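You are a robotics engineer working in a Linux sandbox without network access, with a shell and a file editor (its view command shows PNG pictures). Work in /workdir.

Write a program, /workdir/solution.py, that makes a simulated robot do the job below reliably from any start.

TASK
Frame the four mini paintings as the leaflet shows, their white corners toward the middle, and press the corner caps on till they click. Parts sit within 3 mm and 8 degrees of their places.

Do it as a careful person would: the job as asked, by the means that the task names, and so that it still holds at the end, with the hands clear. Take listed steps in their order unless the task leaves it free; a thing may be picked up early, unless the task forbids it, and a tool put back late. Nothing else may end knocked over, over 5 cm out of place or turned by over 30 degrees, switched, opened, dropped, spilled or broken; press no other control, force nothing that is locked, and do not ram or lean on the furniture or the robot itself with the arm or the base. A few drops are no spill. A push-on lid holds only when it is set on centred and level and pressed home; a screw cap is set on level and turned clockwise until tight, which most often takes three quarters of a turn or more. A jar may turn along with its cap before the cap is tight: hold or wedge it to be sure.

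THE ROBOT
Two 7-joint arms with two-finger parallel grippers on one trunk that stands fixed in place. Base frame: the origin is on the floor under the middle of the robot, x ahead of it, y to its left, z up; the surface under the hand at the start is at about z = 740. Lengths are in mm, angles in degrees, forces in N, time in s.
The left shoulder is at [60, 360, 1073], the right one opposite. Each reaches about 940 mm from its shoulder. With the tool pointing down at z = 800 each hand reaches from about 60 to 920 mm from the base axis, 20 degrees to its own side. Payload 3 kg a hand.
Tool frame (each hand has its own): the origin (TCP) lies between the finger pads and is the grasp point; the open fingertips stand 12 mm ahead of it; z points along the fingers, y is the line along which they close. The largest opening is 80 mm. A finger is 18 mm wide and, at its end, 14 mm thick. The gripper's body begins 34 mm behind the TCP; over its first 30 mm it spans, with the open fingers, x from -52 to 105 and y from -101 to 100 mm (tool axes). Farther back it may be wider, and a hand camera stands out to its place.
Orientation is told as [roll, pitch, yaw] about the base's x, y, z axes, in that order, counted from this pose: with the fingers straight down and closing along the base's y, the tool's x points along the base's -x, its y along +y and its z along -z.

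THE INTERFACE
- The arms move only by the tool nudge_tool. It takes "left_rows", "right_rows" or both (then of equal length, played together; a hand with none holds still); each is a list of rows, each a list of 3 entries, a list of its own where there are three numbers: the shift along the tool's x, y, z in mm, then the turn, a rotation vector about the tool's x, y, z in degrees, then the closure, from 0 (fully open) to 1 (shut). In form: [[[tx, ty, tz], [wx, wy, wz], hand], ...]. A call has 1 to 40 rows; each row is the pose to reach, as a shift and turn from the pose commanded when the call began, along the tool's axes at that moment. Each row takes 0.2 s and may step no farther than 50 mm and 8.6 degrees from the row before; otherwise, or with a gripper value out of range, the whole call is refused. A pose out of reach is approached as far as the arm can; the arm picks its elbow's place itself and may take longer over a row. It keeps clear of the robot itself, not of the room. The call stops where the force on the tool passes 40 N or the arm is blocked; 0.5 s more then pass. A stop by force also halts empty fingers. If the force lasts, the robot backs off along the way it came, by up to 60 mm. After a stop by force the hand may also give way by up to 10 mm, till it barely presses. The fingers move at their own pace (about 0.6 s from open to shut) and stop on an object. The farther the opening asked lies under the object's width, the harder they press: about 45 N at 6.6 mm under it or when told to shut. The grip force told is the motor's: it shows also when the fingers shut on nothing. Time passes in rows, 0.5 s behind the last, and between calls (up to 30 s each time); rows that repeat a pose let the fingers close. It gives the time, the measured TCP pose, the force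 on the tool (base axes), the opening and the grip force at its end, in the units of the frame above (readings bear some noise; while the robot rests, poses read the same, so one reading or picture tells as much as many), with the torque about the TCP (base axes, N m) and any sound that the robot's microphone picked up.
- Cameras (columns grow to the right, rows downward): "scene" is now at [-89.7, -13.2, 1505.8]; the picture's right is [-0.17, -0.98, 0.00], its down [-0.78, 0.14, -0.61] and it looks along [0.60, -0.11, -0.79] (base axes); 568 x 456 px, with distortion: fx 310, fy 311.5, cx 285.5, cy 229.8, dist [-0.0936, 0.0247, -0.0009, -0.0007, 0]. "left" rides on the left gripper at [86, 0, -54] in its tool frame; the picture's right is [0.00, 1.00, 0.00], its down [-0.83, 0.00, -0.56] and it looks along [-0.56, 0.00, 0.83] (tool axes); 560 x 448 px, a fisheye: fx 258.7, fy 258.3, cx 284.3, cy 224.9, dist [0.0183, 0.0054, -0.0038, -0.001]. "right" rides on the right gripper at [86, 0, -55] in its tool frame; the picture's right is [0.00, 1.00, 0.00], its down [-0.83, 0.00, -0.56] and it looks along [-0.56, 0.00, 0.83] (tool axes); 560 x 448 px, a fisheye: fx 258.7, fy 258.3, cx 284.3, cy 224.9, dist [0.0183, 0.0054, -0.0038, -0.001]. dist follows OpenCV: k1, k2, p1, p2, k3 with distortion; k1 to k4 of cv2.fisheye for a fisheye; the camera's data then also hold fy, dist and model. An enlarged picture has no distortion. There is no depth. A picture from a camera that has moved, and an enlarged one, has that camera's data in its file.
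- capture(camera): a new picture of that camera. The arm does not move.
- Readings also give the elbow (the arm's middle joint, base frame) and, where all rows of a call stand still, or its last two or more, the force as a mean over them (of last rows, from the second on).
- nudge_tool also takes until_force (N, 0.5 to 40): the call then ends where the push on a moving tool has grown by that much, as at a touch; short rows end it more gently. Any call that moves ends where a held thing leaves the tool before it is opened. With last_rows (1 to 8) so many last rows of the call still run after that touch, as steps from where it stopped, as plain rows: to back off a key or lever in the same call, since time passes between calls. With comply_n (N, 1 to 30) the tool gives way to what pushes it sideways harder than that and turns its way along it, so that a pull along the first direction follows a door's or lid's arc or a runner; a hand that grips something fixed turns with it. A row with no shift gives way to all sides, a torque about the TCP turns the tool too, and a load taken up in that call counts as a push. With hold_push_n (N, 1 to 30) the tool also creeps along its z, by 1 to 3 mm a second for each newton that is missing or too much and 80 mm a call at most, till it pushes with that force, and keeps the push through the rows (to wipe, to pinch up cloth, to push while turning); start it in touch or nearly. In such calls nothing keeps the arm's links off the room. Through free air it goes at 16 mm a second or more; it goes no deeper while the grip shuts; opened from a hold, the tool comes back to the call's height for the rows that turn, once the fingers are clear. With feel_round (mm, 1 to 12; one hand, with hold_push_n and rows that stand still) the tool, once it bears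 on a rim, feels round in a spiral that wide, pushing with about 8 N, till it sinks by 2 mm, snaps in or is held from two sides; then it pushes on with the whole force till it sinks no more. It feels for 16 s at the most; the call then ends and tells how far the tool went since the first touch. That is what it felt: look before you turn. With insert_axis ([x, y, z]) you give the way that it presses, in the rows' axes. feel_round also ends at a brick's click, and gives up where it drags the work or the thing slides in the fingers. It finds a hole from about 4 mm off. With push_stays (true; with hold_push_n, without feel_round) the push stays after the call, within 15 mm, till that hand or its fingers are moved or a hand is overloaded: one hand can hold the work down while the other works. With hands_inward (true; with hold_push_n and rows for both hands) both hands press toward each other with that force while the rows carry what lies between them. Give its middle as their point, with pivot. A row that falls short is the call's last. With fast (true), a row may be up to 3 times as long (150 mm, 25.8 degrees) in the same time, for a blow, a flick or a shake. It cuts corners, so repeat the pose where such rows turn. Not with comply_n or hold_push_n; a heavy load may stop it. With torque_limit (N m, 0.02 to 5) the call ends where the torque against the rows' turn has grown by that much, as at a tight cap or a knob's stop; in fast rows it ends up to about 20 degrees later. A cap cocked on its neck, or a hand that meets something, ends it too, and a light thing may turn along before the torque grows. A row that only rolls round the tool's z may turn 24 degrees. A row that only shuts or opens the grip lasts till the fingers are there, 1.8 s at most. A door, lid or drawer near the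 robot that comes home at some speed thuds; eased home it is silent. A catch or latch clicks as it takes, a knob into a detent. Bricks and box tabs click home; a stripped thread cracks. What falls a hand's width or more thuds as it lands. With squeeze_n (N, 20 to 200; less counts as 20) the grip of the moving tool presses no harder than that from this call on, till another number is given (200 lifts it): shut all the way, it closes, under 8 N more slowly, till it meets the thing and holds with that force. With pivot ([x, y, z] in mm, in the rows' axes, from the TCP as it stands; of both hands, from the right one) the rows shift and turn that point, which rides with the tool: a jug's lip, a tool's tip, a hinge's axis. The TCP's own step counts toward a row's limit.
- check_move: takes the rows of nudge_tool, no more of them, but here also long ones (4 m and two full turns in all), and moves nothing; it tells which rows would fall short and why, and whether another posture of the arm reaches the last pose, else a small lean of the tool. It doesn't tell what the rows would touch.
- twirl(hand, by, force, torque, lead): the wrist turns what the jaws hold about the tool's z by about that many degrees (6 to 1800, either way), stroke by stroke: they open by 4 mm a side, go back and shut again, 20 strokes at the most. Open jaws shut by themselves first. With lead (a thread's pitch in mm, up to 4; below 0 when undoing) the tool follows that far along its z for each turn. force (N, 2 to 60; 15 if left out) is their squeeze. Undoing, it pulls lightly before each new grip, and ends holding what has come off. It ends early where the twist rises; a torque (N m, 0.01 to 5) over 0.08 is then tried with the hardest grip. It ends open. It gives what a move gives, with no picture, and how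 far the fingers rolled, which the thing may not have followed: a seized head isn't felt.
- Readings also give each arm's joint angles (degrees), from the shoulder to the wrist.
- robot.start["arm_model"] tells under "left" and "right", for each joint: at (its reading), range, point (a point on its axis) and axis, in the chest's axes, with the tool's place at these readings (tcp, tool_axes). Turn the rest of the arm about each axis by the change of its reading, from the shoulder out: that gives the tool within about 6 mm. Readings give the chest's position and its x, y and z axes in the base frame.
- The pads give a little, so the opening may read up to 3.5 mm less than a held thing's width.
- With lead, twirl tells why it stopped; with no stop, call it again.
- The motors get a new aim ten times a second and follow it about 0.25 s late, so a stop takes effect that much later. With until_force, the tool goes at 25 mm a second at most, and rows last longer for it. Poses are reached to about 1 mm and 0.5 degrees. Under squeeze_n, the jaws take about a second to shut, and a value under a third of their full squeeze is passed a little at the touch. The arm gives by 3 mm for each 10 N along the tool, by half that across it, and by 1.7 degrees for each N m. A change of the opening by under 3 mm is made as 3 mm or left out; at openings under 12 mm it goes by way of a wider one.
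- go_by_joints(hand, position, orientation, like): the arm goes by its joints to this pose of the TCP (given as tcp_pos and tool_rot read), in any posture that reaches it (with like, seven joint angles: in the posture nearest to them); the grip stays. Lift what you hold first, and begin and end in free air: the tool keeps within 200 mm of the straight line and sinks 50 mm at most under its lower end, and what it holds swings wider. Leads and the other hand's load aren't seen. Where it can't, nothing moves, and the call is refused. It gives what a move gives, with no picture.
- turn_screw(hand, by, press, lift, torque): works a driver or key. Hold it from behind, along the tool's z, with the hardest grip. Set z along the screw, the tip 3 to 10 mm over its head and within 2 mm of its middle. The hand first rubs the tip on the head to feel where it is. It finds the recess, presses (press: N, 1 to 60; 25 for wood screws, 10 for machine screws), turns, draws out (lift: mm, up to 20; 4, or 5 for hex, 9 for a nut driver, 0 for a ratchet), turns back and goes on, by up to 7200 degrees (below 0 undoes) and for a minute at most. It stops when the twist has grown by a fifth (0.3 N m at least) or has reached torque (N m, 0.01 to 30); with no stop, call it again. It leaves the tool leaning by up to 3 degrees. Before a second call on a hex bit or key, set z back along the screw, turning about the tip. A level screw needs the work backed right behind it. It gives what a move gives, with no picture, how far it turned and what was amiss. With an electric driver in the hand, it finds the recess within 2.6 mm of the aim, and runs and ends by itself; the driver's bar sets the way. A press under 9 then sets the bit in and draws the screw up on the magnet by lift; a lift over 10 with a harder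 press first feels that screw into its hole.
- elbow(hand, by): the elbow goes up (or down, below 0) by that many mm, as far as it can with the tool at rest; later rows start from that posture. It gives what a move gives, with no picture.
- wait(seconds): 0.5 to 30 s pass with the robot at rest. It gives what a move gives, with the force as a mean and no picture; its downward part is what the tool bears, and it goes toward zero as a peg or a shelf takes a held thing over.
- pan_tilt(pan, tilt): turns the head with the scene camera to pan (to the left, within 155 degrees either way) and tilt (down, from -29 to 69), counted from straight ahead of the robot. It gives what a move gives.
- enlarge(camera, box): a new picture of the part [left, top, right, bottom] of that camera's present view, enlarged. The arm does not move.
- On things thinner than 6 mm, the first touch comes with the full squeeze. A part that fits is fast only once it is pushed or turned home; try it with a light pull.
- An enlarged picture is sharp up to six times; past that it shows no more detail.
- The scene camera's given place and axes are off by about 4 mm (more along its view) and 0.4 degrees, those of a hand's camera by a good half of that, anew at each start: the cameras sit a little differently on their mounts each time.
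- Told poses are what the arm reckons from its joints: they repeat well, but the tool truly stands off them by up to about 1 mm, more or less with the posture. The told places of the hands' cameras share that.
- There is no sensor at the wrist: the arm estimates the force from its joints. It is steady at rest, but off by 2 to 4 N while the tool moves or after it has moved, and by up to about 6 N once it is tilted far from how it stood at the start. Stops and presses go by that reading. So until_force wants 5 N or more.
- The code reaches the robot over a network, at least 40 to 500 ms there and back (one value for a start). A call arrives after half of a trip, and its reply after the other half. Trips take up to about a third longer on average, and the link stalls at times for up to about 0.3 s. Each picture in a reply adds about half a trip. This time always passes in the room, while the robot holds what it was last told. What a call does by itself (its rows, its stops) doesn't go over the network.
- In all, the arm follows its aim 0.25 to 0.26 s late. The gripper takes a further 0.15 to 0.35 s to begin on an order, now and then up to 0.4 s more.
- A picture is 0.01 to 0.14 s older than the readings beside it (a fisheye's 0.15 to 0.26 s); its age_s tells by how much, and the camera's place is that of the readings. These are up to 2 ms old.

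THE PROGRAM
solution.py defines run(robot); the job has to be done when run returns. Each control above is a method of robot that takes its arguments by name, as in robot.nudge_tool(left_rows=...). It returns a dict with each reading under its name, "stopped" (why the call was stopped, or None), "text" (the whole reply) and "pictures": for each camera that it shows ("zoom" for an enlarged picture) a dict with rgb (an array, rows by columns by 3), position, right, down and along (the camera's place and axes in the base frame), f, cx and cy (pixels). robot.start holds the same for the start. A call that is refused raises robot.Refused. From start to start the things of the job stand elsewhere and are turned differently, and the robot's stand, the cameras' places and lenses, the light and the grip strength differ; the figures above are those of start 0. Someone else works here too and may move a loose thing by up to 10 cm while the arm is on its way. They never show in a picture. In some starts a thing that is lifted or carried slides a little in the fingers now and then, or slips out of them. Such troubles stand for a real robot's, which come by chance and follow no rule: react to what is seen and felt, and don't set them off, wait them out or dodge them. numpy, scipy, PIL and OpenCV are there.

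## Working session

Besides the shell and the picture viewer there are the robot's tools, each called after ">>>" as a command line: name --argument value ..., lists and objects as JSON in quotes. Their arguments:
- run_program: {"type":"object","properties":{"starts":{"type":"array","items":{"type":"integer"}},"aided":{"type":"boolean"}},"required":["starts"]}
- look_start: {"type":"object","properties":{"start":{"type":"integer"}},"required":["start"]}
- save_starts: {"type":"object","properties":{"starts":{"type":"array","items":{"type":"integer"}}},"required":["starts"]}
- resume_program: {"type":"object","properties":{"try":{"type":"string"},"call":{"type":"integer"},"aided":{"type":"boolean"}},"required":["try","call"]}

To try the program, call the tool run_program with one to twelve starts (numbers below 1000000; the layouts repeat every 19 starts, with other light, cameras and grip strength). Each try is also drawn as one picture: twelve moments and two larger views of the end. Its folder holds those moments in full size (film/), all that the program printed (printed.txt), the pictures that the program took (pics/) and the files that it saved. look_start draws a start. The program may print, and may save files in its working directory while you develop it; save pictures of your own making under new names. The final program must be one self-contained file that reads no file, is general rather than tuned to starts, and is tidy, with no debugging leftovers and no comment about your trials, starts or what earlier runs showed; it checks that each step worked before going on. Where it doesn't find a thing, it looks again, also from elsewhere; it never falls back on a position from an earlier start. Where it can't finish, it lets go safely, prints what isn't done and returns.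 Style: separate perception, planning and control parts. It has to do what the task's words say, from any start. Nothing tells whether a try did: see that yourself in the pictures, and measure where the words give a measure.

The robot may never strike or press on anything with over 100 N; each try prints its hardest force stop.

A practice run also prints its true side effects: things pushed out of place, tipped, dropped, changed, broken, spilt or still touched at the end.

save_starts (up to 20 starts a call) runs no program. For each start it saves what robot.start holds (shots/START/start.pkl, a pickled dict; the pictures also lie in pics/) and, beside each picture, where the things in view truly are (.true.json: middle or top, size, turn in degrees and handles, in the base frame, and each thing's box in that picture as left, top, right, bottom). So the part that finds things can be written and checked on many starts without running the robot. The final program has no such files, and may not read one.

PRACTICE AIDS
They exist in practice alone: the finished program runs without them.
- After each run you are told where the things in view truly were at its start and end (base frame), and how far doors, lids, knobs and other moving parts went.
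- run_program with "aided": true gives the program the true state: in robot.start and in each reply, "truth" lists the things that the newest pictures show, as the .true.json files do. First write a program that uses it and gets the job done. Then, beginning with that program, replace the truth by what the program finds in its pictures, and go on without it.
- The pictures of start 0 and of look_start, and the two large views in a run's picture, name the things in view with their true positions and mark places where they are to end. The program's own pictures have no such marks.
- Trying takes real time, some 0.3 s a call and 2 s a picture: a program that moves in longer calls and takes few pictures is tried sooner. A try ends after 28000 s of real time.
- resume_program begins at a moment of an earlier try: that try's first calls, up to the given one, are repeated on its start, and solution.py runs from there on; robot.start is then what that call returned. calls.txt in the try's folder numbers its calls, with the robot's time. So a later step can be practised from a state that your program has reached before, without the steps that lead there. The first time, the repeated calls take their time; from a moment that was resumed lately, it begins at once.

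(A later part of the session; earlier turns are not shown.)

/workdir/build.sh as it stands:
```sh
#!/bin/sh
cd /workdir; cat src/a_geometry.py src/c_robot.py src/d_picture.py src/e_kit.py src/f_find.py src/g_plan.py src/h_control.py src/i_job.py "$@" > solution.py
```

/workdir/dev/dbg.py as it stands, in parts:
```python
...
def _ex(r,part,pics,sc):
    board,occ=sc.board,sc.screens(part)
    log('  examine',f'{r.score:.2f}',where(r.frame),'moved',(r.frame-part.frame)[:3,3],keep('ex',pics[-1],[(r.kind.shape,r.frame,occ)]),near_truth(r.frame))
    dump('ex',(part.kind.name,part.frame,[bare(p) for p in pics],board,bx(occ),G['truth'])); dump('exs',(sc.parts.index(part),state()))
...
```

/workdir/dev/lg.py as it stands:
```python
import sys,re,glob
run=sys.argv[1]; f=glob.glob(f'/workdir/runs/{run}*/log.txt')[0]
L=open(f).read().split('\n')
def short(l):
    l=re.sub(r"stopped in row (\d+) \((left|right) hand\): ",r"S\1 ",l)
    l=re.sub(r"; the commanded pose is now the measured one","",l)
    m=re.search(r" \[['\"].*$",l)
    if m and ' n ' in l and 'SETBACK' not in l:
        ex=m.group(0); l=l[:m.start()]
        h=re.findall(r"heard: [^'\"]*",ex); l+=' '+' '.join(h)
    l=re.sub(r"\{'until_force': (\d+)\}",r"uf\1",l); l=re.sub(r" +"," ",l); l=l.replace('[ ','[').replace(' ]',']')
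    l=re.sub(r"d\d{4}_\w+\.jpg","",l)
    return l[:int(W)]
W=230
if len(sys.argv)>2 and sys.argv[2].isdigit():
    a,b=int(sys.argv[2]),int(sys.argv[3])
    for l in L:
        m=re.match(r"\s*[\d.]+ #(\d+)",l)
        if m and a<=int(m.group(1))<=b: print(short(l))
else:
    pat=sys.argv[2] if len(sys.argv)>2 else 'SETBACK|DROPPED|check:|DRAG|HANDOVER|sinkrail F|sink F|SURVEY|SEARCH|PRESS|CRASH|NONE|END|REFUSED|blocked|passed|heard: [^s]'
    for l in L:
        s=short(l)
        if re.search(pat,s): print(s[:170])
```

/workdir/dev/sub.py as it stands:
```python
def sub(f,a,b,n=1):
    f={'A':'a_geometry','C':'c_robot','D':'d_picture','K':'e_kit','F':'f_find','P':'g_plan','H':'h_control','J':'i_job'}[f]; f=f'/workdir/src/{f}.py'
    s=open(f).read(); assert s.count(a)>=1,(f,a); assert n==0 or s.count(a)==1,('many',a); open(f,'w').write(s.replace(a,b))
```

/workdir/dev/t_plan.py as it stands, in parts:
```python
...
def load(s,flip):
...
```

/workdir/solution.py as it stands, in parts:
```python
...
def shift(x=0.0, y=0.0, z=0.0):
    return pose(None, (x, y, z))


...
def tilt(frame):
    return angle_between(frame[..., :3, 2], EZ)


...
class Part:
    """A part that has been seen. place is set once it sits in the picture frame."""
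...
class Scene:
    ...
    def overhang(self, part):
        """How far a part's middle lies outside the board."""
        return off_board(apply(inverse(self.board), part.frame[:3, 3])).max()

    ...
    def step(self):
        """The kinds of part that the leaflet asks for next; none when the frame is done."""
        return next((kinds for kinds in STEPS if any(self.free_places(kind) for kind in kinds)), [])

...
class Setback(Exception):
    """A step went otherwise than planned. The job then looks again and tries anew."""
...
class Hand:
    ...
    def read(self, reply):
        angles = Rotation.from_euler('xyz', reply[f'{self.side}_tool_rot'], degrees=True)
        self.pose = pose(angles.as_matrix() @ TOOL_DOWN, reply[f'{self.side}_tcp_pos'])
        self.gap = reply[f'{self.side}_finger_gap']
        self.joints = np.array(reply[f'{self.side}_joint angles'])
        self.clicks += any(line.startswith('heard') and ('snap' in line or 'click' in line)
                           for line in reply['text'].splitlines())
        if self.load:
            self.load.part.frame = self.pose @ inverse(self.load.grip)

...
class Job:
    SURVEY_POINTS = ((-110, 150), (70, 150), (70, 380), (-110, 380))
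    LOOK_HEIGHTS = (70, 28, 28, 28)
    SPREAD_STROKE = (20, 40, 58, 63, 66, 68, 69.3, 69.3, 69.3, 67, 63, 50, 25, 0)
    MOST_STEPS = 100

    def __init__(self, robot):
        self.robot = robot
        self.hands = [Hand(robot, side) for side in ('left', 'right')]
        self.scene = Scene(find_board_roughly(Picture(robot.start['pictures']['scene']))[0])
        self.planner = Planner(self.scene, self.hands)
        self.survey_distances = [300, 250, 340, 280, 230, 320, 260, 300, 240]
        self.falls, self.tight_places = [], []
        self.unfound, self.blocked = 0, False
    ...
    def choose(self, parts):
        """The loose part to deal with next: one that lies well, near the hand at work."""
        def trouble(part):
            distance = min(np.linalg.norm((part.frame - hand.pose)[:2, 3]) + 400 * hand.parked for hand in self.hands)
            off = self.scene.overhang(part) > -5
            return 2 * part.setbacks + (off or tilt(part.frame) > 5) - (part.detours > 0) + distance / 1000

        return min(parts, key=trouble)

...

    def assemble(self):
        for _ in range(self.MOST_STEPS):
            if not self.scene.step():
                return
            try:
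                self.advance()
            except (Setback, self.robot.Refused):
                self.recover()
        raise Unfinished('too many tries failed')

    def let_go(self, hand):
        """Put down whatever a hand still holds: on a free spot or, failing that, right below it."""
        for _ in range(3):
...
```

>>> run_program --starts '[152,170,167,166]'

```text
start 152: the program ran to its end; ended at 893 s after 606 calls; force stops 0; side effects: none; picture: runs/027_start152/film.png
truly, at the start (base frame, mm): spacer block middle [438.0, 110.0, 768.0], turned -87.0 degrees; teal mini painting middle [607.0, -267.0, 766.0], turned -24.0 degrees; spacer block middle [342.0, -362.0, 768.0], turned -161.0 degrees; pink mini painting middle [600.0, 110.0, 766.0], turned 90.0 degrees; spacer block middle [375.0, 83.0, 768.0], turned 148.0 degrees; blue mini painting middle [496.0, -461.0, 757.0], turned 179.0 degrees; spacer block middle [356.0, -295.0, 768.0], turned -42.0 degrees; gold mini painting middle [515.0, 110.0, 766.0], turned -90.0 degrees; long rail middle [485.0, 190.0, 770.0], turned 0.0 degrees; short rail middle [485.0, -350.0, 770.0], turned 0.0 degrees; long rail middle [485.0, 245.0, 770.0], turned 0.0 degrees; short rail middle [485.0, -405.0, 770.0], turned 0.0 degrees; corner cap middle [457.0, 287.0, 747.0], turned -4.0 degrees; corner cap middle [653.0, -150.0, 747.0], turned -91.0 degrees; corner cap middle [329.0, -193.0, 765.0], turned 81.0 degrees; corner cap middle [330.0, -61.0, 765.0], turned -80.0 degrees
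truly, at the end (base frame, mm): teal mini painting middle [535.0, -37.0, 783.0], turned -89.0 degrees; spacer block middle [534.0, -124.0, 777.0], turned -89.0 degrees; pink mini painting middle [534.0, -124.0, 783.0], turned -89.0 degrees; blue mini painting middle [467.0, -123.0, 783.0], turned -89.0 degrees; gold mini painting middle [467.0, -35.0, 783.0], turned -90.0 degrees; long rail middle [585.0, -80.0, 779.0], turned -90.0 degrees; short rail middle [500.0, -185.0, 779.0], turned 0.0 degrees; long rail middle [416.0, -80.0, 779.0], turned -90.0 degrees; short rail middle [501.0, 24.0, 779.0], turned 0.0 degrees; corner cap middle [584.0, 24.0, 799.0], turned 113.0 degrees; corner cap middle [417.0, 24.0, 798.0], turned -11.0 degrees; corner cap middle [584.0, -184.0, 798.0], turned 113.0 degrees; folded teal painting shirt middle [730.0, 565.0, 771.0], turned -89.0 degrees; red long-sleeved shirt middle [462.0, 574.0, 765.0], its own corners (two of the hem, then the upper outer ends) [[514.0, 490.0, 743.0], [469.0, 695.0, 742.0], [444.0, 619.0, 743.0], [484.0, 544.0, 748.0]], the middle of its top edge [383.0, 590.0, 747.0], 16% lying open; folded teal painting shirt middle [740.0, 569.0, 750.0], turned -91.0 degrees
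placed 16 setbacks 0 clock 893.1

start 170: the program ran to its end; ended at 1267 s after 864 calls; force stops 0; side effects: fr cap1 on the floor; picture: runs/027_start170/film.png
truly, at the start (base frame, mm): spacer block middle [515.0, 248.0, 763.0], turned 111.0 degrees; teal mini painting middle [715.0, -220.0, 766.0], turned 90.0 degrees; spacer block middle [623.0, -203.0, 768.0], turned -81.0 degrees; pink mini painting middle [814.0, 135.0, 766.0], turned 149.0 degrees; spacer block middle [541.0, 100.0, 768.0], turned 29.0 degrees; blue mini painting middle [800.0, -220.0, 766.0], turned -90.0 degrees; spacer block middle [548.0, -240.0, 768.0], turned 61.0 degrees; gold mini painting middle [699.0, 182.0, 766.0], turned 89.0 degrees; long rail middle [685.0, 240.0, 770.0], turned 0.0 degrees; short rail middle [685.0, -300.0, 770.0], turned 0.0 degrees; long rail middle [766.0, 303.0, 770.0], turned -165.0 degrees; short rail middle [700.0, -386.0, 770.0], turned -166.0 degrees; corner cap middle [518.0, -67.0, 747.0], turned 82.0 degrees; corner cap middle [518.0, -108.0, 747.0], turned 99.0 degrees; corner cap middle [538.0, 195.0, 765.0], turned 105.0 degrees; corner cap middle [578.0, 169.0, 765.0], turned -89.0 degrees
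truly, at the end (base frame, mm): teal mini painting middle [734.0, 14.0, 783.0], turned -90.0 degrees; pink mini painting middle [735.0, -74.0, 783.0], turned -90.0 degrees; blue mini painting middle [666.0, -73.0, 783.0], turned -88.0 degrees; gold mini painting middle [667.0, 15.0, 783.0], turned -89.0 degrees; long rail middle [616.0, -29.0, 779.0], turned 90.0 degrees; short rail middle [699.0, -134.0, 779.0], turned 0.0 degrees; long rail middle [785.0, -31.0, 779.0], turned 90.0 degrees; short rail middle [701.0, 75.0, 779.0], turned 180.0 degrees; corner cap middle [518.0, -67.0, 747.0], turned 87.0 degrees; corner cap middle [616.0, -133.0, 798.0], turned 90.0 degrees; corner cap middle [617.0, 75.0, 798.0], turned -89.0 degrees; red long-sleeved shirt middle [662.0, 624.0, 765.0], its own corners (two of the hem, then the upper outer ends) [[714.0, 540.0, 743.0], [669.0, 745.0, 742.0], [644.0, 669.0, 743.0], [684.0, 594.0, 748.0]], the middle of its top edge [583.0, 640.0, 747.0], 16% lying open
Not finished: dev time limit. Not fitted: 2 x cap.
placed 14 setbacks 12 clock 1266.5

start 167: the program ran to its end; ended at 820 s after 573 calls; force stops 0; side effects: none; picture: runs/027_start167/film.png
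truly, at the start (base frame, mm): spacer block middle [419.0, 340.0, 768.0], turned -97.0 degrees; teal mini painting middle [515.0, -70.0, 766.0], turned 90.0 degrees; spacer block middle [436.0, -99.0, 768.0], turned -109.0 degrees; pink mini painting middle [587.0, 286.0, 766.0], turned 24.0 degrees; spacer block middle [299.0, 372.0, 756.0], turned -98.0 degrees; blue mini painting middle [587.0, -139.0, 766.0], turned 79.0 degrees; spacer block middle [341.0, -106.0, 768.0], turned -114.0 degrees; gold mini painting middle [498.0, 300.0, 766.0], turned -88.0 degrees; long rail middle [485.0, 390.0, 770.0], turned 0.0 degrees; short rail middle [468.0, -238.0, 770.0], turned 179.0 degrees; long rail middle [527.0, 487.0, 768.0], turned -23.0 degrees; short rail middle [485.0, -205.0, 770.0], turned 0.0 degrees; corner cap middle [352.0, 72.0, 765.0], turned 176.0 degrees; corner cap middle [343.0, -11.0, 765.0], turned -59.0 degrees; corner cap middle [373.0, 158.0, 765.0], turned 48.0 degrees; corner cap middle [387.0, -29.0, 765.0], turned 84.0 degrees
truly, at the end (base frame, mm): teal mini painting middle [534.0, 164.0, 783.0], turned -87.0 degrees; pink mini painting middle [535.0, 78.0, 783.0], turned -90.0 degrees; spacer block middle [535.0, 77.0, 777.0], turned -90.0 degrees; blue mini painting middle [465.0, 76.0, 783.0], turned -90.0 degrees; gold mini painting middle [466.0, 164.0, 783.0], turned -90.0 degrees; long rail middle [415.0, 120.0, 779.0], turned -90.0 degrees; short rail middle [501.0, 225.0, 779.0], turned 180.0 degrees; long rail middle [585.0, 120.0, 779.0], turned -90.0 degrees; short rail middle [499.0, 16.0, 779.0], turned 0.0 degrees; corner cap middle [416.0, 17.0, 798.0], turned 174.0 degrees; corner cap middle [584.0, 225.0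, 798.0], turned -70.0 degrees; corner cap middle [416.0, 225.0, 798.0], turned 49.0 degrees; corner cap middle [584.0, 17.0, 798.0], turned 55.0 degrees; folded teal painting shirt middle [730.0, 766.0, 771.0], turned -89.0 degrees; red long-sleeved shirt middle [461.0, 774.0, 765.0], its own corners (two of the hem, then the upper outer ends) [[513.0, 690.0, 743.0], [468.0, 895.0, 742.0], [443.0, 819.0, 743.0], [484.0, 744.0, 748.0]], the middle of its top edge [383.0, 791.0, 747.0], 16% lying open; folded teal painting shirt middle [740.0, 770.0, 750.0], turned -91.0 degrees
placed 16 setbacks 0 clock 820.0

start 166: the program ran to its end; ended at 951 s after 703 calls; force stops 0; side effects: none; picture: runs/027_start166/film.png
truly, at the start (base frame, mm): spacer block middle [378.0, 314.0, 768.0], turned 59.0 degrees; teal mini painting middle [351.0, -258.0, 760.0], turned -167.0 degrees; spacer block middle [373.0, -73.0, 768.0], turned 91.0 degrees; pink mini painting middle [550.0, 310.0, 766.0], turned 90.0 degrees; spacer block middle [281.0, 253.0, 768.0], turned 149.0 degrees; blue mini painting middle [550.0, -70.0, 766.0], turned -90.0 degrees; spacer block middle [298.0, -146.0, 768.0], turned 141.0 degrees; gold mini painting middle [465.0, 310.0, 766.0], turned -90.0 degrees; long rail middle [435.0, 390.0, 770.0], turned 0.0 degrees; short rail middle [435.0, -150.0, 770.0], turned 0.0 degrees; long rail middle [435.0, 445.0, 770.0], turned 0.0 degrees; short rail middle [510.0, -250.0, 767.0], turned -146.0 degrees; corner cap middle [278.0, 322.0, 765.0], turned -8.0 degrees; corner cap middle [614.0, 144.0, 747.0], turned 67.0 degrees; corner cap middle [256.0, -79.0, 747.0], turned -86.0 degrees; corner cap middle [255.0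, 111.0, 747.0], turned -10.0 degrees
truly, at the end (base frame, mm): teal mini painting middle [484.0, 164.0, 783.0], turned -91.0 degrees; pink mini painting middle [484.0, 76.0, 783.0], turned -90.0 degrees; blue mini painting middle [415.0, 77.0, 783.0], turned -90.0 degrees; spacer block middle [484.0, 77.0, 777.0], turned 90.0 degrees; gold mini painting middle [416.0, 164.0, 783.0], turned -89.0 degrees; long rail middle [365.0, 119.0, 779.0], turned -90.0 degrees; short rail middle [450.0, 15.0, 779.0], turned 0.0 degrees; long rail middle [535.0, 120.0, 779.0], turned -90.0 degrees; short rail middle [450.0, 225.0, 779.0], turned 0.0 degrees; corner cap middle [365.0, 224.0, 798.0], turned -24.0 degrees; corner cap middle [534.0, 17.0, 798.0], turned -114.0 degrees; corner cap middle [366.0, 16.0, 798.0], turned -102.0 degrees; corner cap middle [533.0, 225.0, 798.0], turned 166.0 degrees; folded teal painting shirt middle [680.0, 765.0, 771.0], turned -89.0 degrees; folded teal painting shirt middle [690.0, 769.0, 750.0], turned -91.0 degrees; red long-sleeved shirt middle [412.0, 774.0, 765.0], its own corners (two of the hem, then the upper outer ends) [[464.0, 690.0, 743.0], [419.0, 895.0, 742.0], [394.0, 819.0, 743.0], [434.0, 744.0, 748.0]], the middle of its top edge [333.0, 790.0, 747.0], 16% lying open
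placed 16 setbacks 2 clock 950.8
```

```bash
cd /workdir; for s in 152 170 167 166; do ls -l --time-style=full-iso runs/027_start$s/log.txt runs/027_start$s/p0000* runs/027_start$s/film.png 2>/dev/null | awk '{print $7,$9}'; tail -1 runs/027_start$s/log.txt; done; python3 dev/lg.py 027_start170 "SETBACK|PLACED|SURVEY|SEARCH|heard|FETCH cap|first|HANDOVER|DRAG" | tail -75
```

```text
00:00:00.000000000 runs/027_start152/film.png
04:31:20.594375955 runs/027_start152/log.txt
 893.1 #606 END cpu 126 maxrss 242
00:00:00.000000000 runs/027_start170/film.png
04:38:19.450614396 runs/027_start170/log.txt
1266.5 #864 END cpu 157 maxrss 237
00:00:00.000000000 runs/027_start167/film.png
04:27:36.179604868 runs/027_start167/log.txt
 820.0 #573 END cpu 122 maxrss 238
00:00:00.000000000 runs/027_start166/film.png
04:33:15.980971714 runs/027_start166/log.txt
 950.8 #703 END cpu 163 maxrss 242
 532.2 #359 first r c2.2 p0 r0 w18/38 g[-0. 0. 10.] fit [-0. -104. 21.] y-0 t0
 542.6 #366 first r c0.8 p-0 r0 w18/38 g[-0. 0. 10.] fit [0. -104. 21.] y0 t0
 546.3 #370 first r c0.8 p-0 r0 w18/38 g[-0. 0. 10.] fit [0. -104. 21.] y0 t0
 581.1 #396 PLACED short rail [0. -104. 21.] y-0 t0
 581.1 #396 first r c2.1 p0 r0 w18/38 g[-0. 0. 10.] fit [0. 104. 21.] y-0 t0
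 586.8 #401 first r c1.3 p-0 r0 w18/38 g[-0. 0. 10.] fit [0. 104. 21.] y0 t0
 590.5 #405 first r c1.3 p-0 r0 w18/38 g[-0. 0. 10.] fit [0. 104. 21.] y0 t0
 628.9 #433 PLACED short rail [0. 104. 21.] y0 t0
 628.9 #433 FETCH cap [-121.7 198.5 6.8] y0 t0
 628.9 #433 first r c1.3 p0 r0 w15/35 g[-0. 0. 7.7] fit [-84. 104. 39.8] y0 t0
 635.0 #438 first r c0.6 p-5 r0 w15/35 g[-0.7 0. 7.7] fit [-84. 104. 39.8] y0 t0
 639.5 #442 first r c0.6 p-5 r0 w15/35 g[-0.7 0. 7.7] fit [-84. 104. 39.8] y0 t0
 666.3 #458 r n 3 to [616.7 75. 811.9] err [0. -0.5 -6.7] 0.3 F [-0.6, -2.8, -0.1] gap 14.2 q [36 46 3 91 -8 40 44] {'hold_push_n': 10, 'feel_round': 3} S3 it sank and be
 669.6 #460 PLACED cap [-84. 104. 39.8] y-0 t0
 671.5 #461 FETCH cap [-161.9 225.9 6.8] y-0 t0
 671.5 #461 first r c1.5 p0 r0 w15/35 g[-0. 0. 7.7] fit [-84. -104. 39.8] y-0 t0
 676.1 #466 first r c0.8 p-0 r0 w15/35 g[-0. 0. 7.7] fit [-84. -104. 39.7] y0 t0
 680.6 #470 first r c0.8 p0 r0 w15/35 g[-0. 0. 7.7] fit [-84. -104. 39.7] y0 t0
 705.4 #484 r n 3 to [617.1 -132.9 812.5] err [-0.2 -0.4 -6.9] 0.2 F [-1.0, -1.4, 0.2] gap 14.2 q [20 33 2 116 -3 32 24] {'hold_push_n': 10, 'feel_round': 3} S3 it sank a
 708.7 #486 PLACED cap [-84. -104. 39.8] y-0 t0
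 710.7 #487 FETCH cap [-182.7 -77.4 -11.2] y-0 t0
 710.7 #487 first r c2.1 p0 r0 w15/22 g[-3. 0. 7.7] fit [84. -104. 39.7] y-0 t0
 715.7 #492 first r c8.9 p-10 r0 w15/27 g[-8.1 0. 7.5] down [-140. 160. 9.3] y-30 t25
 720.2 #496 first r c8.2 p-10 r0 w15/27 g[-8.1 0. 7.5] down [-140. 160. 9.3] y-30 t25
 731.3 #502 SETBACK the part has slipped ['set_down', 'travel', 'follow_route', 'go', 'check_load']
 733.0 #503 r n 5 to [523.2 -52.9 837.2] err [0. 0.1 0.] 0.0 F [-0.6, -3.1, -0.3] gap 0.0 q [36 23 -1 128 -26 28 19] heard: thud, thud
 733.0 #503 SEARCH NEAR
 734.3 #505 FETCH cap [-79. 48.5 39.7] y-0 t0
 734.3 #505 first r c1.3 p0 r0 w15/35 g[-0. 0. 7.7] fit [84. -104. 39.8] y-0 t0
 742.6 #511 SEARCH NEAR
 761.7 #525 SETBACK the part is not where it was ['advance', 'fetch', 'inspect']
 763.9 #526 FETCH cap [-175. -32.9 6.8] y0 t0
 763.9 #526 first r c1.5 p-0 r0 w15/35 g[-0. 0. 7.7] fit [84. -104. 39.8] y150 t0
 774.6 #532 SEARCH NEAR
 794.2 #546 SETBACK the part is not where it was ['advance', 'fetch', 'inspect']
 796.5 #547 FETCH cap [-55.8 15.1 39.8] y-0 t0
 796.5 #547 first r c1.4 p0 r0 w15/35 g[-0. 0. 7.7] fit [84. -104. 39.8] y-0 t0
 811.5 #556 first r c8.0 p-15 r0 w15/35 g[-8.2 0. 5.3] down [-140. 160. 9.3] y-30 t25
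 824.4 #561 SEARCH NEAR
 846.5 #575 SETBACK the part is not where it was ['advance', 'fetch', 'inspect']
 848.8 #576 FETCH cap [-38.3 -117.8 15.8] y0 t0
 848.8 #576 first r c2.8 p-0 r0 w15/22 g[-6. 0. 9.2] fit [84. -104. 39.8] y90 t0
 856.4 #582 SEARCH NEAR
 879.4 #597 SETBACK the part is not where it was ['advance', 'fetch', 'inspect']
 881.7 #598 SURVEY (250,)
 928.6 #634 FETCH cap [101.5 -16. 15.8] y0 t0
 928.6 #634 first r c3.2 p-5 r0 w15/35 g[5.3 0. 8.2] fit [84. -104. 39.8] y0 t0
 943.4 #640 SEARCH NEAR
 961.6 #654 SETBACK the part is not where it was ['advance', 'fetch', 'inspect']
 964.0 #655 FETCH cap [9. 18.6 39.8] y0 t0
 964.0 #655 first r c1.4 p-0 r0 w15/35 g[-0. 0. 7.7] fit [84. -104. 39.8] y150 t0
 975.5 #664 first NONE
 975.5 #664 SETBACK no good hold ['assemble', 'advance', 'fetch']
 978.6 #665 FETCH cap [-11.2 18.6 13.7] y177 t90
 978.6 #665 first NONE
 991.8 #675 SEARCH NEAR
1010.9 #689 SETBACK the part is not where it was ['advance', 'fetch', 'inspect', 'inspect']
1013.2 #690 FETCH cap [-107. 116. 6.8] y0 t0
1013.2 #690 first r c3.8 p5 r0 w15/22 g[-6.8 0. 8.7] fit [84. -104. 39.8] y-30 t0
1019.7 #696 SEARCH NEAR
1038.6 #710 SETBACK the part is not where it was ['advance', 'fetch', 'inspect']
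1041.0 #711 SURVEY (340,)
1086.8 #747 FETCH cap [101. 16. 15.8] y0 t0
1086.8 #747 first r c3.6 p-10 r0 w15/22 g[4.6 0. 8.7] fit [84. -104. 39.8] y0 t0
1107.9 #757 SEARCH NEAR
1126.9 #771 SETBACK the part is not where it was ['advance', 'fetch', 'inspect', 'inspect']
1129.3 #772 SURVEY (280,)
1174.7 #808 FETCH cap [84.7 107.1 39.8] y0 t0
1174.7 #808 first l c2.3 p-5 r0 w15/22 g[0.7 0. 7.7] fit [84. 104. 39.8] y90 t0
1199.1 #820 SEARCH NEAR
1217.1 #834 SETBACK the part is not where it was ['advance', 'fetch', 'inspect', 'inspect']
1219.5 #835 FETCH cap [101. 16. 15.8] y0 t0
1219.5 #835 first r c4.2 p-10 r0 w15/22 g[4.6 0. 8.7] fit [84. -104. 39.8] y0 t0
1240.2 #847 SEARCH NEAR
1259.3 #861 SETBACK the part is not where it was ['advance', 'fetch', 'inspect', 'inspect']
```

View /workdir/runs/027_start170/film.png

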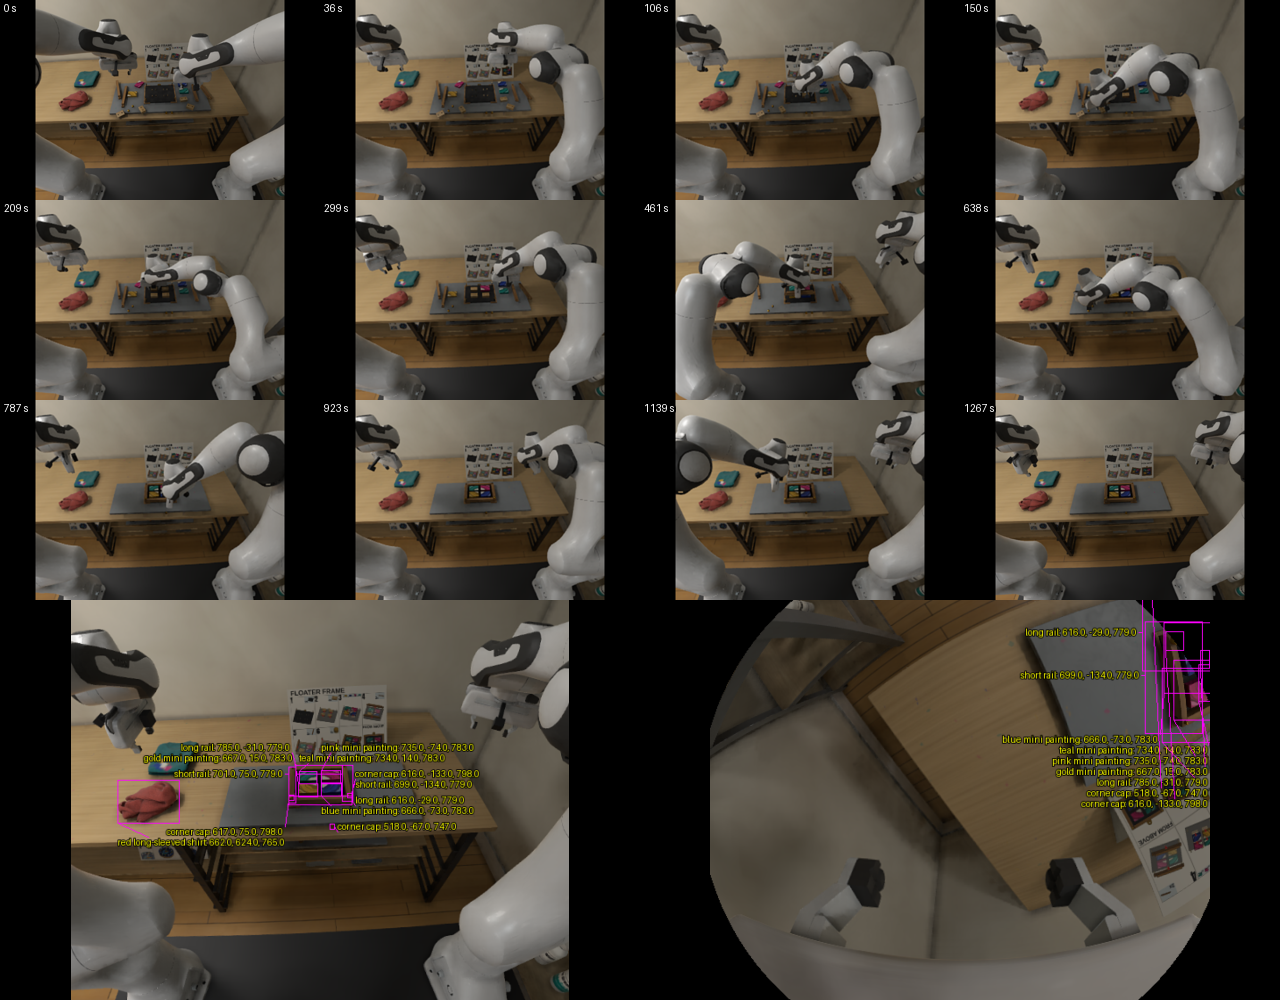

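```bash
cd /workdir; python3 dev/lg.py 027_start170 487 547 | cut -c1-170 | grep -v "anchor"; python3 dev/lg.py 027_start170 "found cap" | head -60
```

```text
 710.7 #487 r n 6 to [617.5 -133.5 863.3] err [-0.7 0.7 -0.1] 0.1 F [0.2, -1.9, -0.4] gap 27.4 q [19 26 3 116 -3 38 24] 
 710.7 #487 FETCH cap [-182.7 -77.4 -11.2] y-0 t0
 710.7 #487 first r c2.1 p0 r0 w15/22 g[-3. 0. 7.7] fit [84. -104. 39.7] y-0 t0
 714.5 #489 r n 7 to [515.1 -106.8 824.1] err [-0.2 0.5 -0.5] 0.2 F [-1.1, -0.9, 0.8] gap 22.2 q [24 21 4 133 -4 26 32] 
 715.7 #492 examine 0.74 [-182.6 -76.7 -9.1] y179 t90 moved [0.2 0.7 2.1]  
 715.7 #492 first r c8.9 p-10 r0 w15/27 g[-8.1 0. 7.5] down [-140. 160. 9.3] y-30 t25
 719.0 #494 r n 3 to [510.7 -107.7 783.9] err [-0. 0.1 -0.1] 0.1 F [0.2, -1.5, 0.7] gap 27.4 q [35 26 -6 138 -15 8 43] 
 720.2 #496 examine 0.82 [-182.5 -76.7 -9.3] y-180 t90 moved [0.1 0. -0.2]  
 720.2 #496 first r c8.2 p-10 r0 w15/27 g[-8.1 0. 7.5] down [-140. 160. 9.3] y-30 t25
 723.0 #497 r n 2 to [510.8 -107.7 779.7] err [0.2 -0.1 -0.] 0.3 F [-0.9, -1.1, 0.7] gap 27.4 q [35 27 -6 137 -15 8 43] 
 725.7 #498 r n 10 to [510.8 -107.7 755.7] err [-0.5 -0.2 0.5] 0.3 F [-0.9, -1.6, 1.0] gap 27.4 q [35 31 -6 136 -15 5 43] uf8 
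 727.1 #499 r n 1 to [510.8 -107.7 755.7] err [-0.5 -0.2 0.6] 0.3 F [-1.0, -1.6, 1.1] gap 13.8 q [35 31 -6 136 -15 5 43] {'squeeze_n': 30} 
 728.8 #500 r n 5 to [510.3 -107.9 786.3] err [-0.4 0. 0.2] 0.3 F [0.0, -2.0, -0.4] gap 13.8 q [34 26 -5 138 -14 9 42] 
 728.8 #500 next r c6.7 p-9 r0 w15/15 g[-8.5 0. 8.] down [-140. 160. 9.3] y-30 t25
 728.8 #500 SETDOWN
 731.3 #502 r n 27 to [557.1 131.3 799.1] err [-33.9 -184.2 38.1] 115.5 F [-0.3, -2.8, 0.0] gap 0.0 q [36 23 -1 128 -26 28 19] S8 the held thing left the tool 
 731.3 #502 SETBACK the part has slipped ['set_down', 'travel', 'follow_route', 'go', 'check_load']
 733.0 #503 r n 5 to [523.2 -52.9 837.2] err [0. 0.1 0.] 0.0 F [-0.6, -3.1, -0.3] gap 0.0 q [36 23 -1 128 -26 28 19] heard: thud, thud
 733.0 #503 SEARCH NEAR
 734.3 #505 found cap 0.59 [-79. 48.5 39.7] y-0 t0 
 734.3 #505 FETCH cap [-79. 48.5 39.7] y-0 t0
 734.3 #505 first r c1.3 p0 r0 w15/35 g[-0. 0. 7.7] fit [84. -104. 39.8] y-0 t0
 738.8 #507 r n 9 to [622. 18.2 874.2] err [-0.1 -0.3 0.1] 0.2 F [-1.0, -2.4, -0.9] gap 35.0 q [29 36 5 97 -4 47 21] 
 740.0 #510 examine 0.04 [-81.6 48.6 39.3] y0 t0 moved [-2.6 0.1 -0.4]  
 742.6 #511 r n 5 to [621.8 17.9 874.3] err [0. 0. 0.] 0.2 F [-1.0, -2.5, -0.9] gap 35.0 q [29 36 5 97 -4 47 21] 
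 742.6 #511 SEARCH NEAR
 743.9 #513 found cap 0.35 [-175. -32. 6.7] y-0 t0 
 747.1 #515 r n 6 to [610. 19.2 947.6] err [0.4 0.7 0.2] 0.2 F [0.2, -1.4, 0.0] gap 80.0 q [28 36 6 83 5 74 31] 
 748.4 #517 found cap 0.40 [-175. -31.3 6.7] y-0 t0 
 754.2 #519 r n 21 to [626. -9.1 906.3] err [0.2 0. -0.4] 0.2 F [0.1, -1.6, 1.1] gap 80.0 q [15 33 20 99 -14 50 -60] 
 755.4 #521 found cap 0.34 [-175. -33.4 6.8] y-0 t0 
 760.4 #523 r n 17 to [620.7 17.4 909.8] err [0.3 -0.5 -0.2] 0.2 F [-0.3, -2.0, 0.4] gap 80.0 q [3 33 33 108 -37 34 -141] 
 761.7 #525 found cap 0.37 [-175. -32.9 6.8] y0 t0 
 761.7 #525 SETBACK the part is not where it was ['advance', 'fetch', 'inspect']
 763.9 #526 r n 5 to [621. 17. 909.6] err [0. 0. 0.] 0.1 F [-0.1, -2.0, 0.3] gap 80.0 q [3 33 33 108 -37 34 -141] 
 763.9 #526 FETCH cap [-175. -32.9 6.8] y0 t0
 763.9 #526 first r c1.5 p-0 r0 w15/35 g[-0. 0. 7.7] fit [84. -104. 39.8] y150 t0
 770.3 #528 r n 9 to [525.4 -62.8 841.3] err [-0.4 0.3 0.1] 0.3 F [0.7, -1.4, 0.6] gap 34.9 q [-1 26 32 126 -25 34 -120] 
 771.6 #531 examine 0.23 [-171.8 -37.6 7.2] y99 t90 moved [3.2 -4.6 0.4]  
 774.6 #532 r n 5 to [525. -62.5 841.3] err [0. 0. 0.] 0.2 F [0.7, -1.4, 0.6] gap 34.9 q [-1 26 32 126 -25 34 -120] 
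 774.6 #532 SEARCH NEAR
 775.9 #534 found cap 0.42 [-56.6 14.4 39.8] y-0 t0 
 779.5 #536 r n 6 to [536.8 -63.8 914.3] err [0. 0.3 -0.3] 0.3 F [-1.0, -1.6, -0.8] gap 80.0 q [0 14 32 132 -34 27 -120] 
 780.7 #538 found cap 0.38 [-55.9 14.3 39.7] y-0 t0 
 786.0 #540 r n 18 to [519.4 -90.6 873.] err [0.3 -0. 0.2] 0.3 F [0.5, -2.0, -0.7] gap 80.0 q [8 17 22 131 -12 34 -41] 
 787.2 #542 found cap 0.38 [-54.8 14.1 39.7] y0 t0 
 792.9 #544 r n 20 to [526.5 -62.9 876.5] err [0.1 0. -0.1] 0.2 F [-0.7, -2.8, -0.9] gap 80.0 q [18 22 12 119 9 50 43] 
 794.2 #546 found cap 0.37 [-55.8 15.1 39.8] y-0 t0 
 794.2 #546 SETBACK the part is not where it was ['advance', 'fetch', 'inspect']
 796.5 #547 r n 5 to [526.6 -62.8 876.4] err [0. 0. 0.] 0.1 F [-0.6, -2.9, -0.9] gap 80.0 q [18 22 12 119 9 50 43] 
 796.5 #547 FETCH cap [-55.8 15.1 39.8] y-0 t0
 796.5 #547 first r c1.4 p0 r0 w15/35 g[-0. 0. 7.7] fit [84. -104. 39.8] y-0 t0
 46.8 #44 found cap 0.69 [-161.9 225.9 6.8] y0 t0 
 46.8 #44 found cap 0.67 [-121.7 198.5 6.8] y0 t0 
 46.8 #44 found cap 0.63 [-182.7 -37.2 -11.2] y0 t0 
 46.8 #44 found cap 0.63 [-182.7 -77.4 -11.2] y0 t0 
 734.3 #505 found cap 0.59 [-79. 48.5 39.7] y-0 t0 
 743.9 #513 found cap 0.35 [-175. -32. 6.7] y-0 t0 
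 748.4 #517 found cap 0.40 [-175. -31.3 6.7] y-0 t0 
 755.4 #521 found cap 0.34 [-175. -33.4 6.8] y-0 t0 
 761.7 #525 found cap 0.37 [-175. -32.9 6.8] y0 t0 
 775.9 #534 found cap 0.42 [-56.6 14.4 39.8] y-0 t0 
 780.7 #538 found cap 0.38 [-55.9 14.3 39.7] y-0 t0 
 787.2 #542 found cap 0.38 [-54.8 14.1 39.7] y0 t0 
 794.2 #546 found cap 0.37 [-55.8 15.1 39.8] y-0 t0 
 825.7 #563 found cap 0.35 [55.1 39. 39.7] y0 t0 
 831.6 #567 found cap 0.27 [53.7 41.2 39.8] y-0 t0 
 840.5 #571 found cap 0.42 [-175. -36. 6.7] y-0 t0 
 846.5 #575 found cap 0.28 [-38.3 -117.8 15.8] y0 t0 
 857.7 #584 found cap 0.39 [62.3 -96. 39.7] y0 t0 
 862.6 #588 found cap 0.23 [57.2 -118.1 15.7] y-0 t0 
 869.6 #592 found cap 0.26 [65. -96. 39.7] y-0 t0 
 928.6 #634 found cap 0.53 [-185.7 -38.7 -11.3] y0 t0 
 928.6 #634 found cap 0.48 [101.5 -16. 15.8] y0 t0 
 944.7 #642 found cap 0.48 [9. 18.8 39.8] y0 t0 
 948.8 #646 found cap 0.40 [9. 16. 39.7] y0 t0 
 954.4 #650 found cap 0.37 [9. 18.5 39.7] y0 t0 
 961.6 #654 found cap 0.33 [9. 18.6 39.8] y0 t0 
 993.0 #677 found cap 0.37 [-26.2 21.1 39.7] y0 t0 
 997.2 #681 found cap 0.32 [-27.4 88. 15.7] y0 t0 
1003.2 #685 found cap 0.31 [-27.3 88. 15.7] y0 t0 
1010.9 #689 found cap 0.30 [-107. 116. 6.8] y0 t0 
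1021.0 #698 found cap 0.26 [-27. 24. 39.7] y0 t0 
1025.1 #702 found cap 0.26 [-51.6 21.9 39.7] y0 t0 
1031.7 #706 found cap 0.21 [-53.2 20. 39.7] y0 t0 
1086.8 #747 found cap 0.55 [-182.3 -35.5 -11.2] y0 t0 
1086.8 #747 found cap 0.36 [101. 16. 15.8] y0 t0 
1109.1 #759 found cap 0.39 [9.3 14.1 39.7] y0 t0 
1114.3 #763 found cap 0.30 [9. 15.6 39.8] y0 t0 
1174.7 #808 found cap 0.58 [-181.1 -35.8 -11.3] y0 t0 
1174.7 #808 found cap 0.25 [84.7 107.1 39.8] y0 t0 
1200.4 #822 found cap 0.22 [113. 96. 6.8] y0 t0 
1204.5 #826 found cap 0.21 [-24.8 22.7 39.8] y0 t0 
1211.6 #830 found cap 0.37 [101. 16. 15.8] y0 t0 
1217.1 #834 found cap 0.37 [101. 16. 15.8] y0 t0 
1241.5 #849 found cap 0.32 [85.9 -104.8 39.7] y0 t0 
1246.7 #853 found cap 0.31 [86.3 -106.7 39.7] y0 t0 
1252.6 #857 found cap 0.21 [83.7 -107. 39.7] y0 t0 
1259.3 #861 found cap 0.20 [87.8 -102.9 39.8] y0 t0 
```

```bash
cd /workdir; python3 - <<'E'
import cv2,numpy as np,glob
fs=[f for f in sorted(glob.glob('runs/027_start170/d0*_ex.jpg')) if 488<=int(f.split('/d')[-1][:4])<=535]
print(fs)
ims=[cv2.resize(cv2.imread(f),(480,480)) for f in fs][:4]
cv2.imwrite('v/e170.png',np.vstack([np.hstack(ims[:2]),np.hstack(ims[2:4])]))
E
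```

```text
['runs/027_start170/d0492_ex.jpg', 'runs/027_start170/d0496_ex.jpg', 'runs/027_start170/d0510_ex.jpg', 'runs/027_start170/d0531_ex.jpg']
```

View /workdir/v/e170.png

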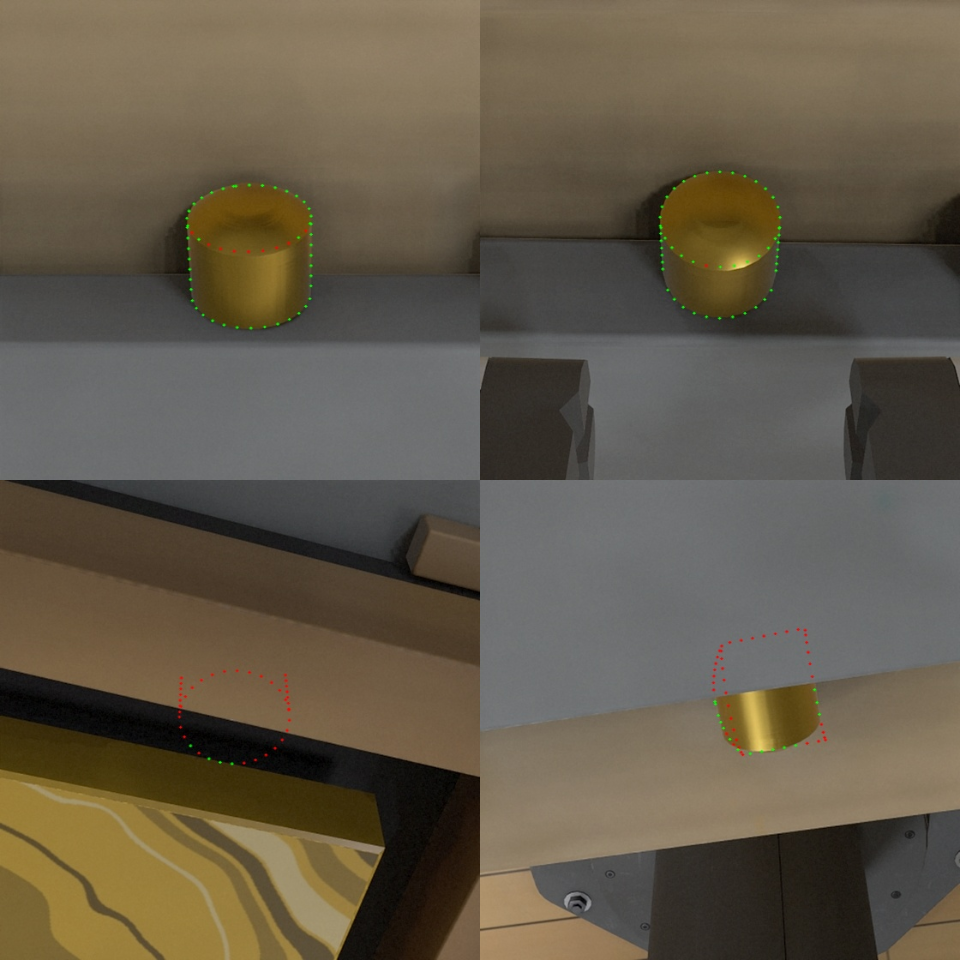

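```bash
cd /workdir; python3 - <<'E'
exec(open('/workdir/dev/sub.py').read())
sub('J','''"""The loose part to deal with next: one that lies well, near the hand at work."""''','''"""The loose part to deal with next: one that is clearly seen and lies well, near the hand at work."""''')
sub('J',"""            off = self.scene.overhang(part) > -5
            return 2 * part.setbacks + (off or tilt(part.frame) > 5) - (part.detours > 0) + distance / 1000
""","""            awkward = self.scene.overhang(part) > -5 or tilt(part.frame) > 5
            doubtful = part.score < 0.5 and not part.detours
            return 2 * part.setbacks + 1.5 * doubtful + awkward - (part.detours > 0) + distance / 1000
""")
sub('J',"    MOST_STEPS = 100\n","    MOST_STEPS = 120\n    PATIENCE = 520.0\n")
sub('J','''    def assemble(self):
        for _ in range(self.MOST_STEPS):
            if not self.scene.step():
                return
            try:
''','''    def assemble(self):
        """Take steps until the frame is done, or until no part has been fitted for PATIENCE seconds."""
        reached = {}
        for _ in range(self.MOST_STEPS):
            if not self.scene.step():
                return
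            now = max(hand.clock for hand in self.hands)
            fitted = sum(part.place is not None for part in self.scene.parts)
            if now - reached.setdefault(fitted, now) > self.PATIENCE:
                break
            try:
''')
sub('H',"        self.gap = reply[f'{self.side}_finger_gap']\n","        self.gap, self.clock = reply[f'{self.side}_finger_gap'], reply['clock']\n")
E
./build.sh; cat > dev/t_smoke.py <<'E'
import pickle,sys,glob
sys.path.insert(0,'/workdir')
import solution as S, numpy as np
class R:
    start=pickle.load(open(sorted(glob.glob('/workdir/shots/*/start.pkl'))[0],'rb'))
    class Refused(Exception): pass
j=S.Job(R()); print(type(R.start['clock']),[h.clock for h in j.hands])
b=j.scene.board
ps=[S.Part(S.CAP,b@S.shift(-182,0,-11),0.6),S.Part(S.CAP,b@S.shift(0,200,7),0.3)]
print(j.choose(ps).score)
n=[0]
def adv():
    n[0]+=1; j.hands[1].clock+=50; raise S.Setback('x')
j.advance=adv; j.recover=lambda:None
try: j.assemble()
except S.Unfinished as e: print(e,n)
E
OMP_NUM_THREADS=1 python3 dev/t_smoke.py; grep -c "wait" runs/027_start152/calls.txt; grep -n "log(\|dump(\|truth" solution.py; awk 'length>120' solution.py; rm -rf src_v9; cp -r src src_v9; cp solution.py solution_v9_plain.bak
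```

```text
<class 'float'> [0.0, 0.0]
0.6
too many tries failed [11]
76
390:        light = np.log(cv2.GaussianBlur(self.rgb.mean(2), (0, 0), 0.7) + 4)
763:# The ranges of log(red / green) and log(green / blue), measured against the bare work board.
771:    logs = np.log(colours + 0.03)
808:    logs = np.log(picture.colours(grid(xs, ys, [TABLE_HEIGHT + 20])) + 0.04).reshape(len(xs), len(ys), 3)
1238:            hollow = np.clip(np.log((outer + 0.02) / (inner + 0.02)) / 0.5 - 0.3, 0, 1)
```

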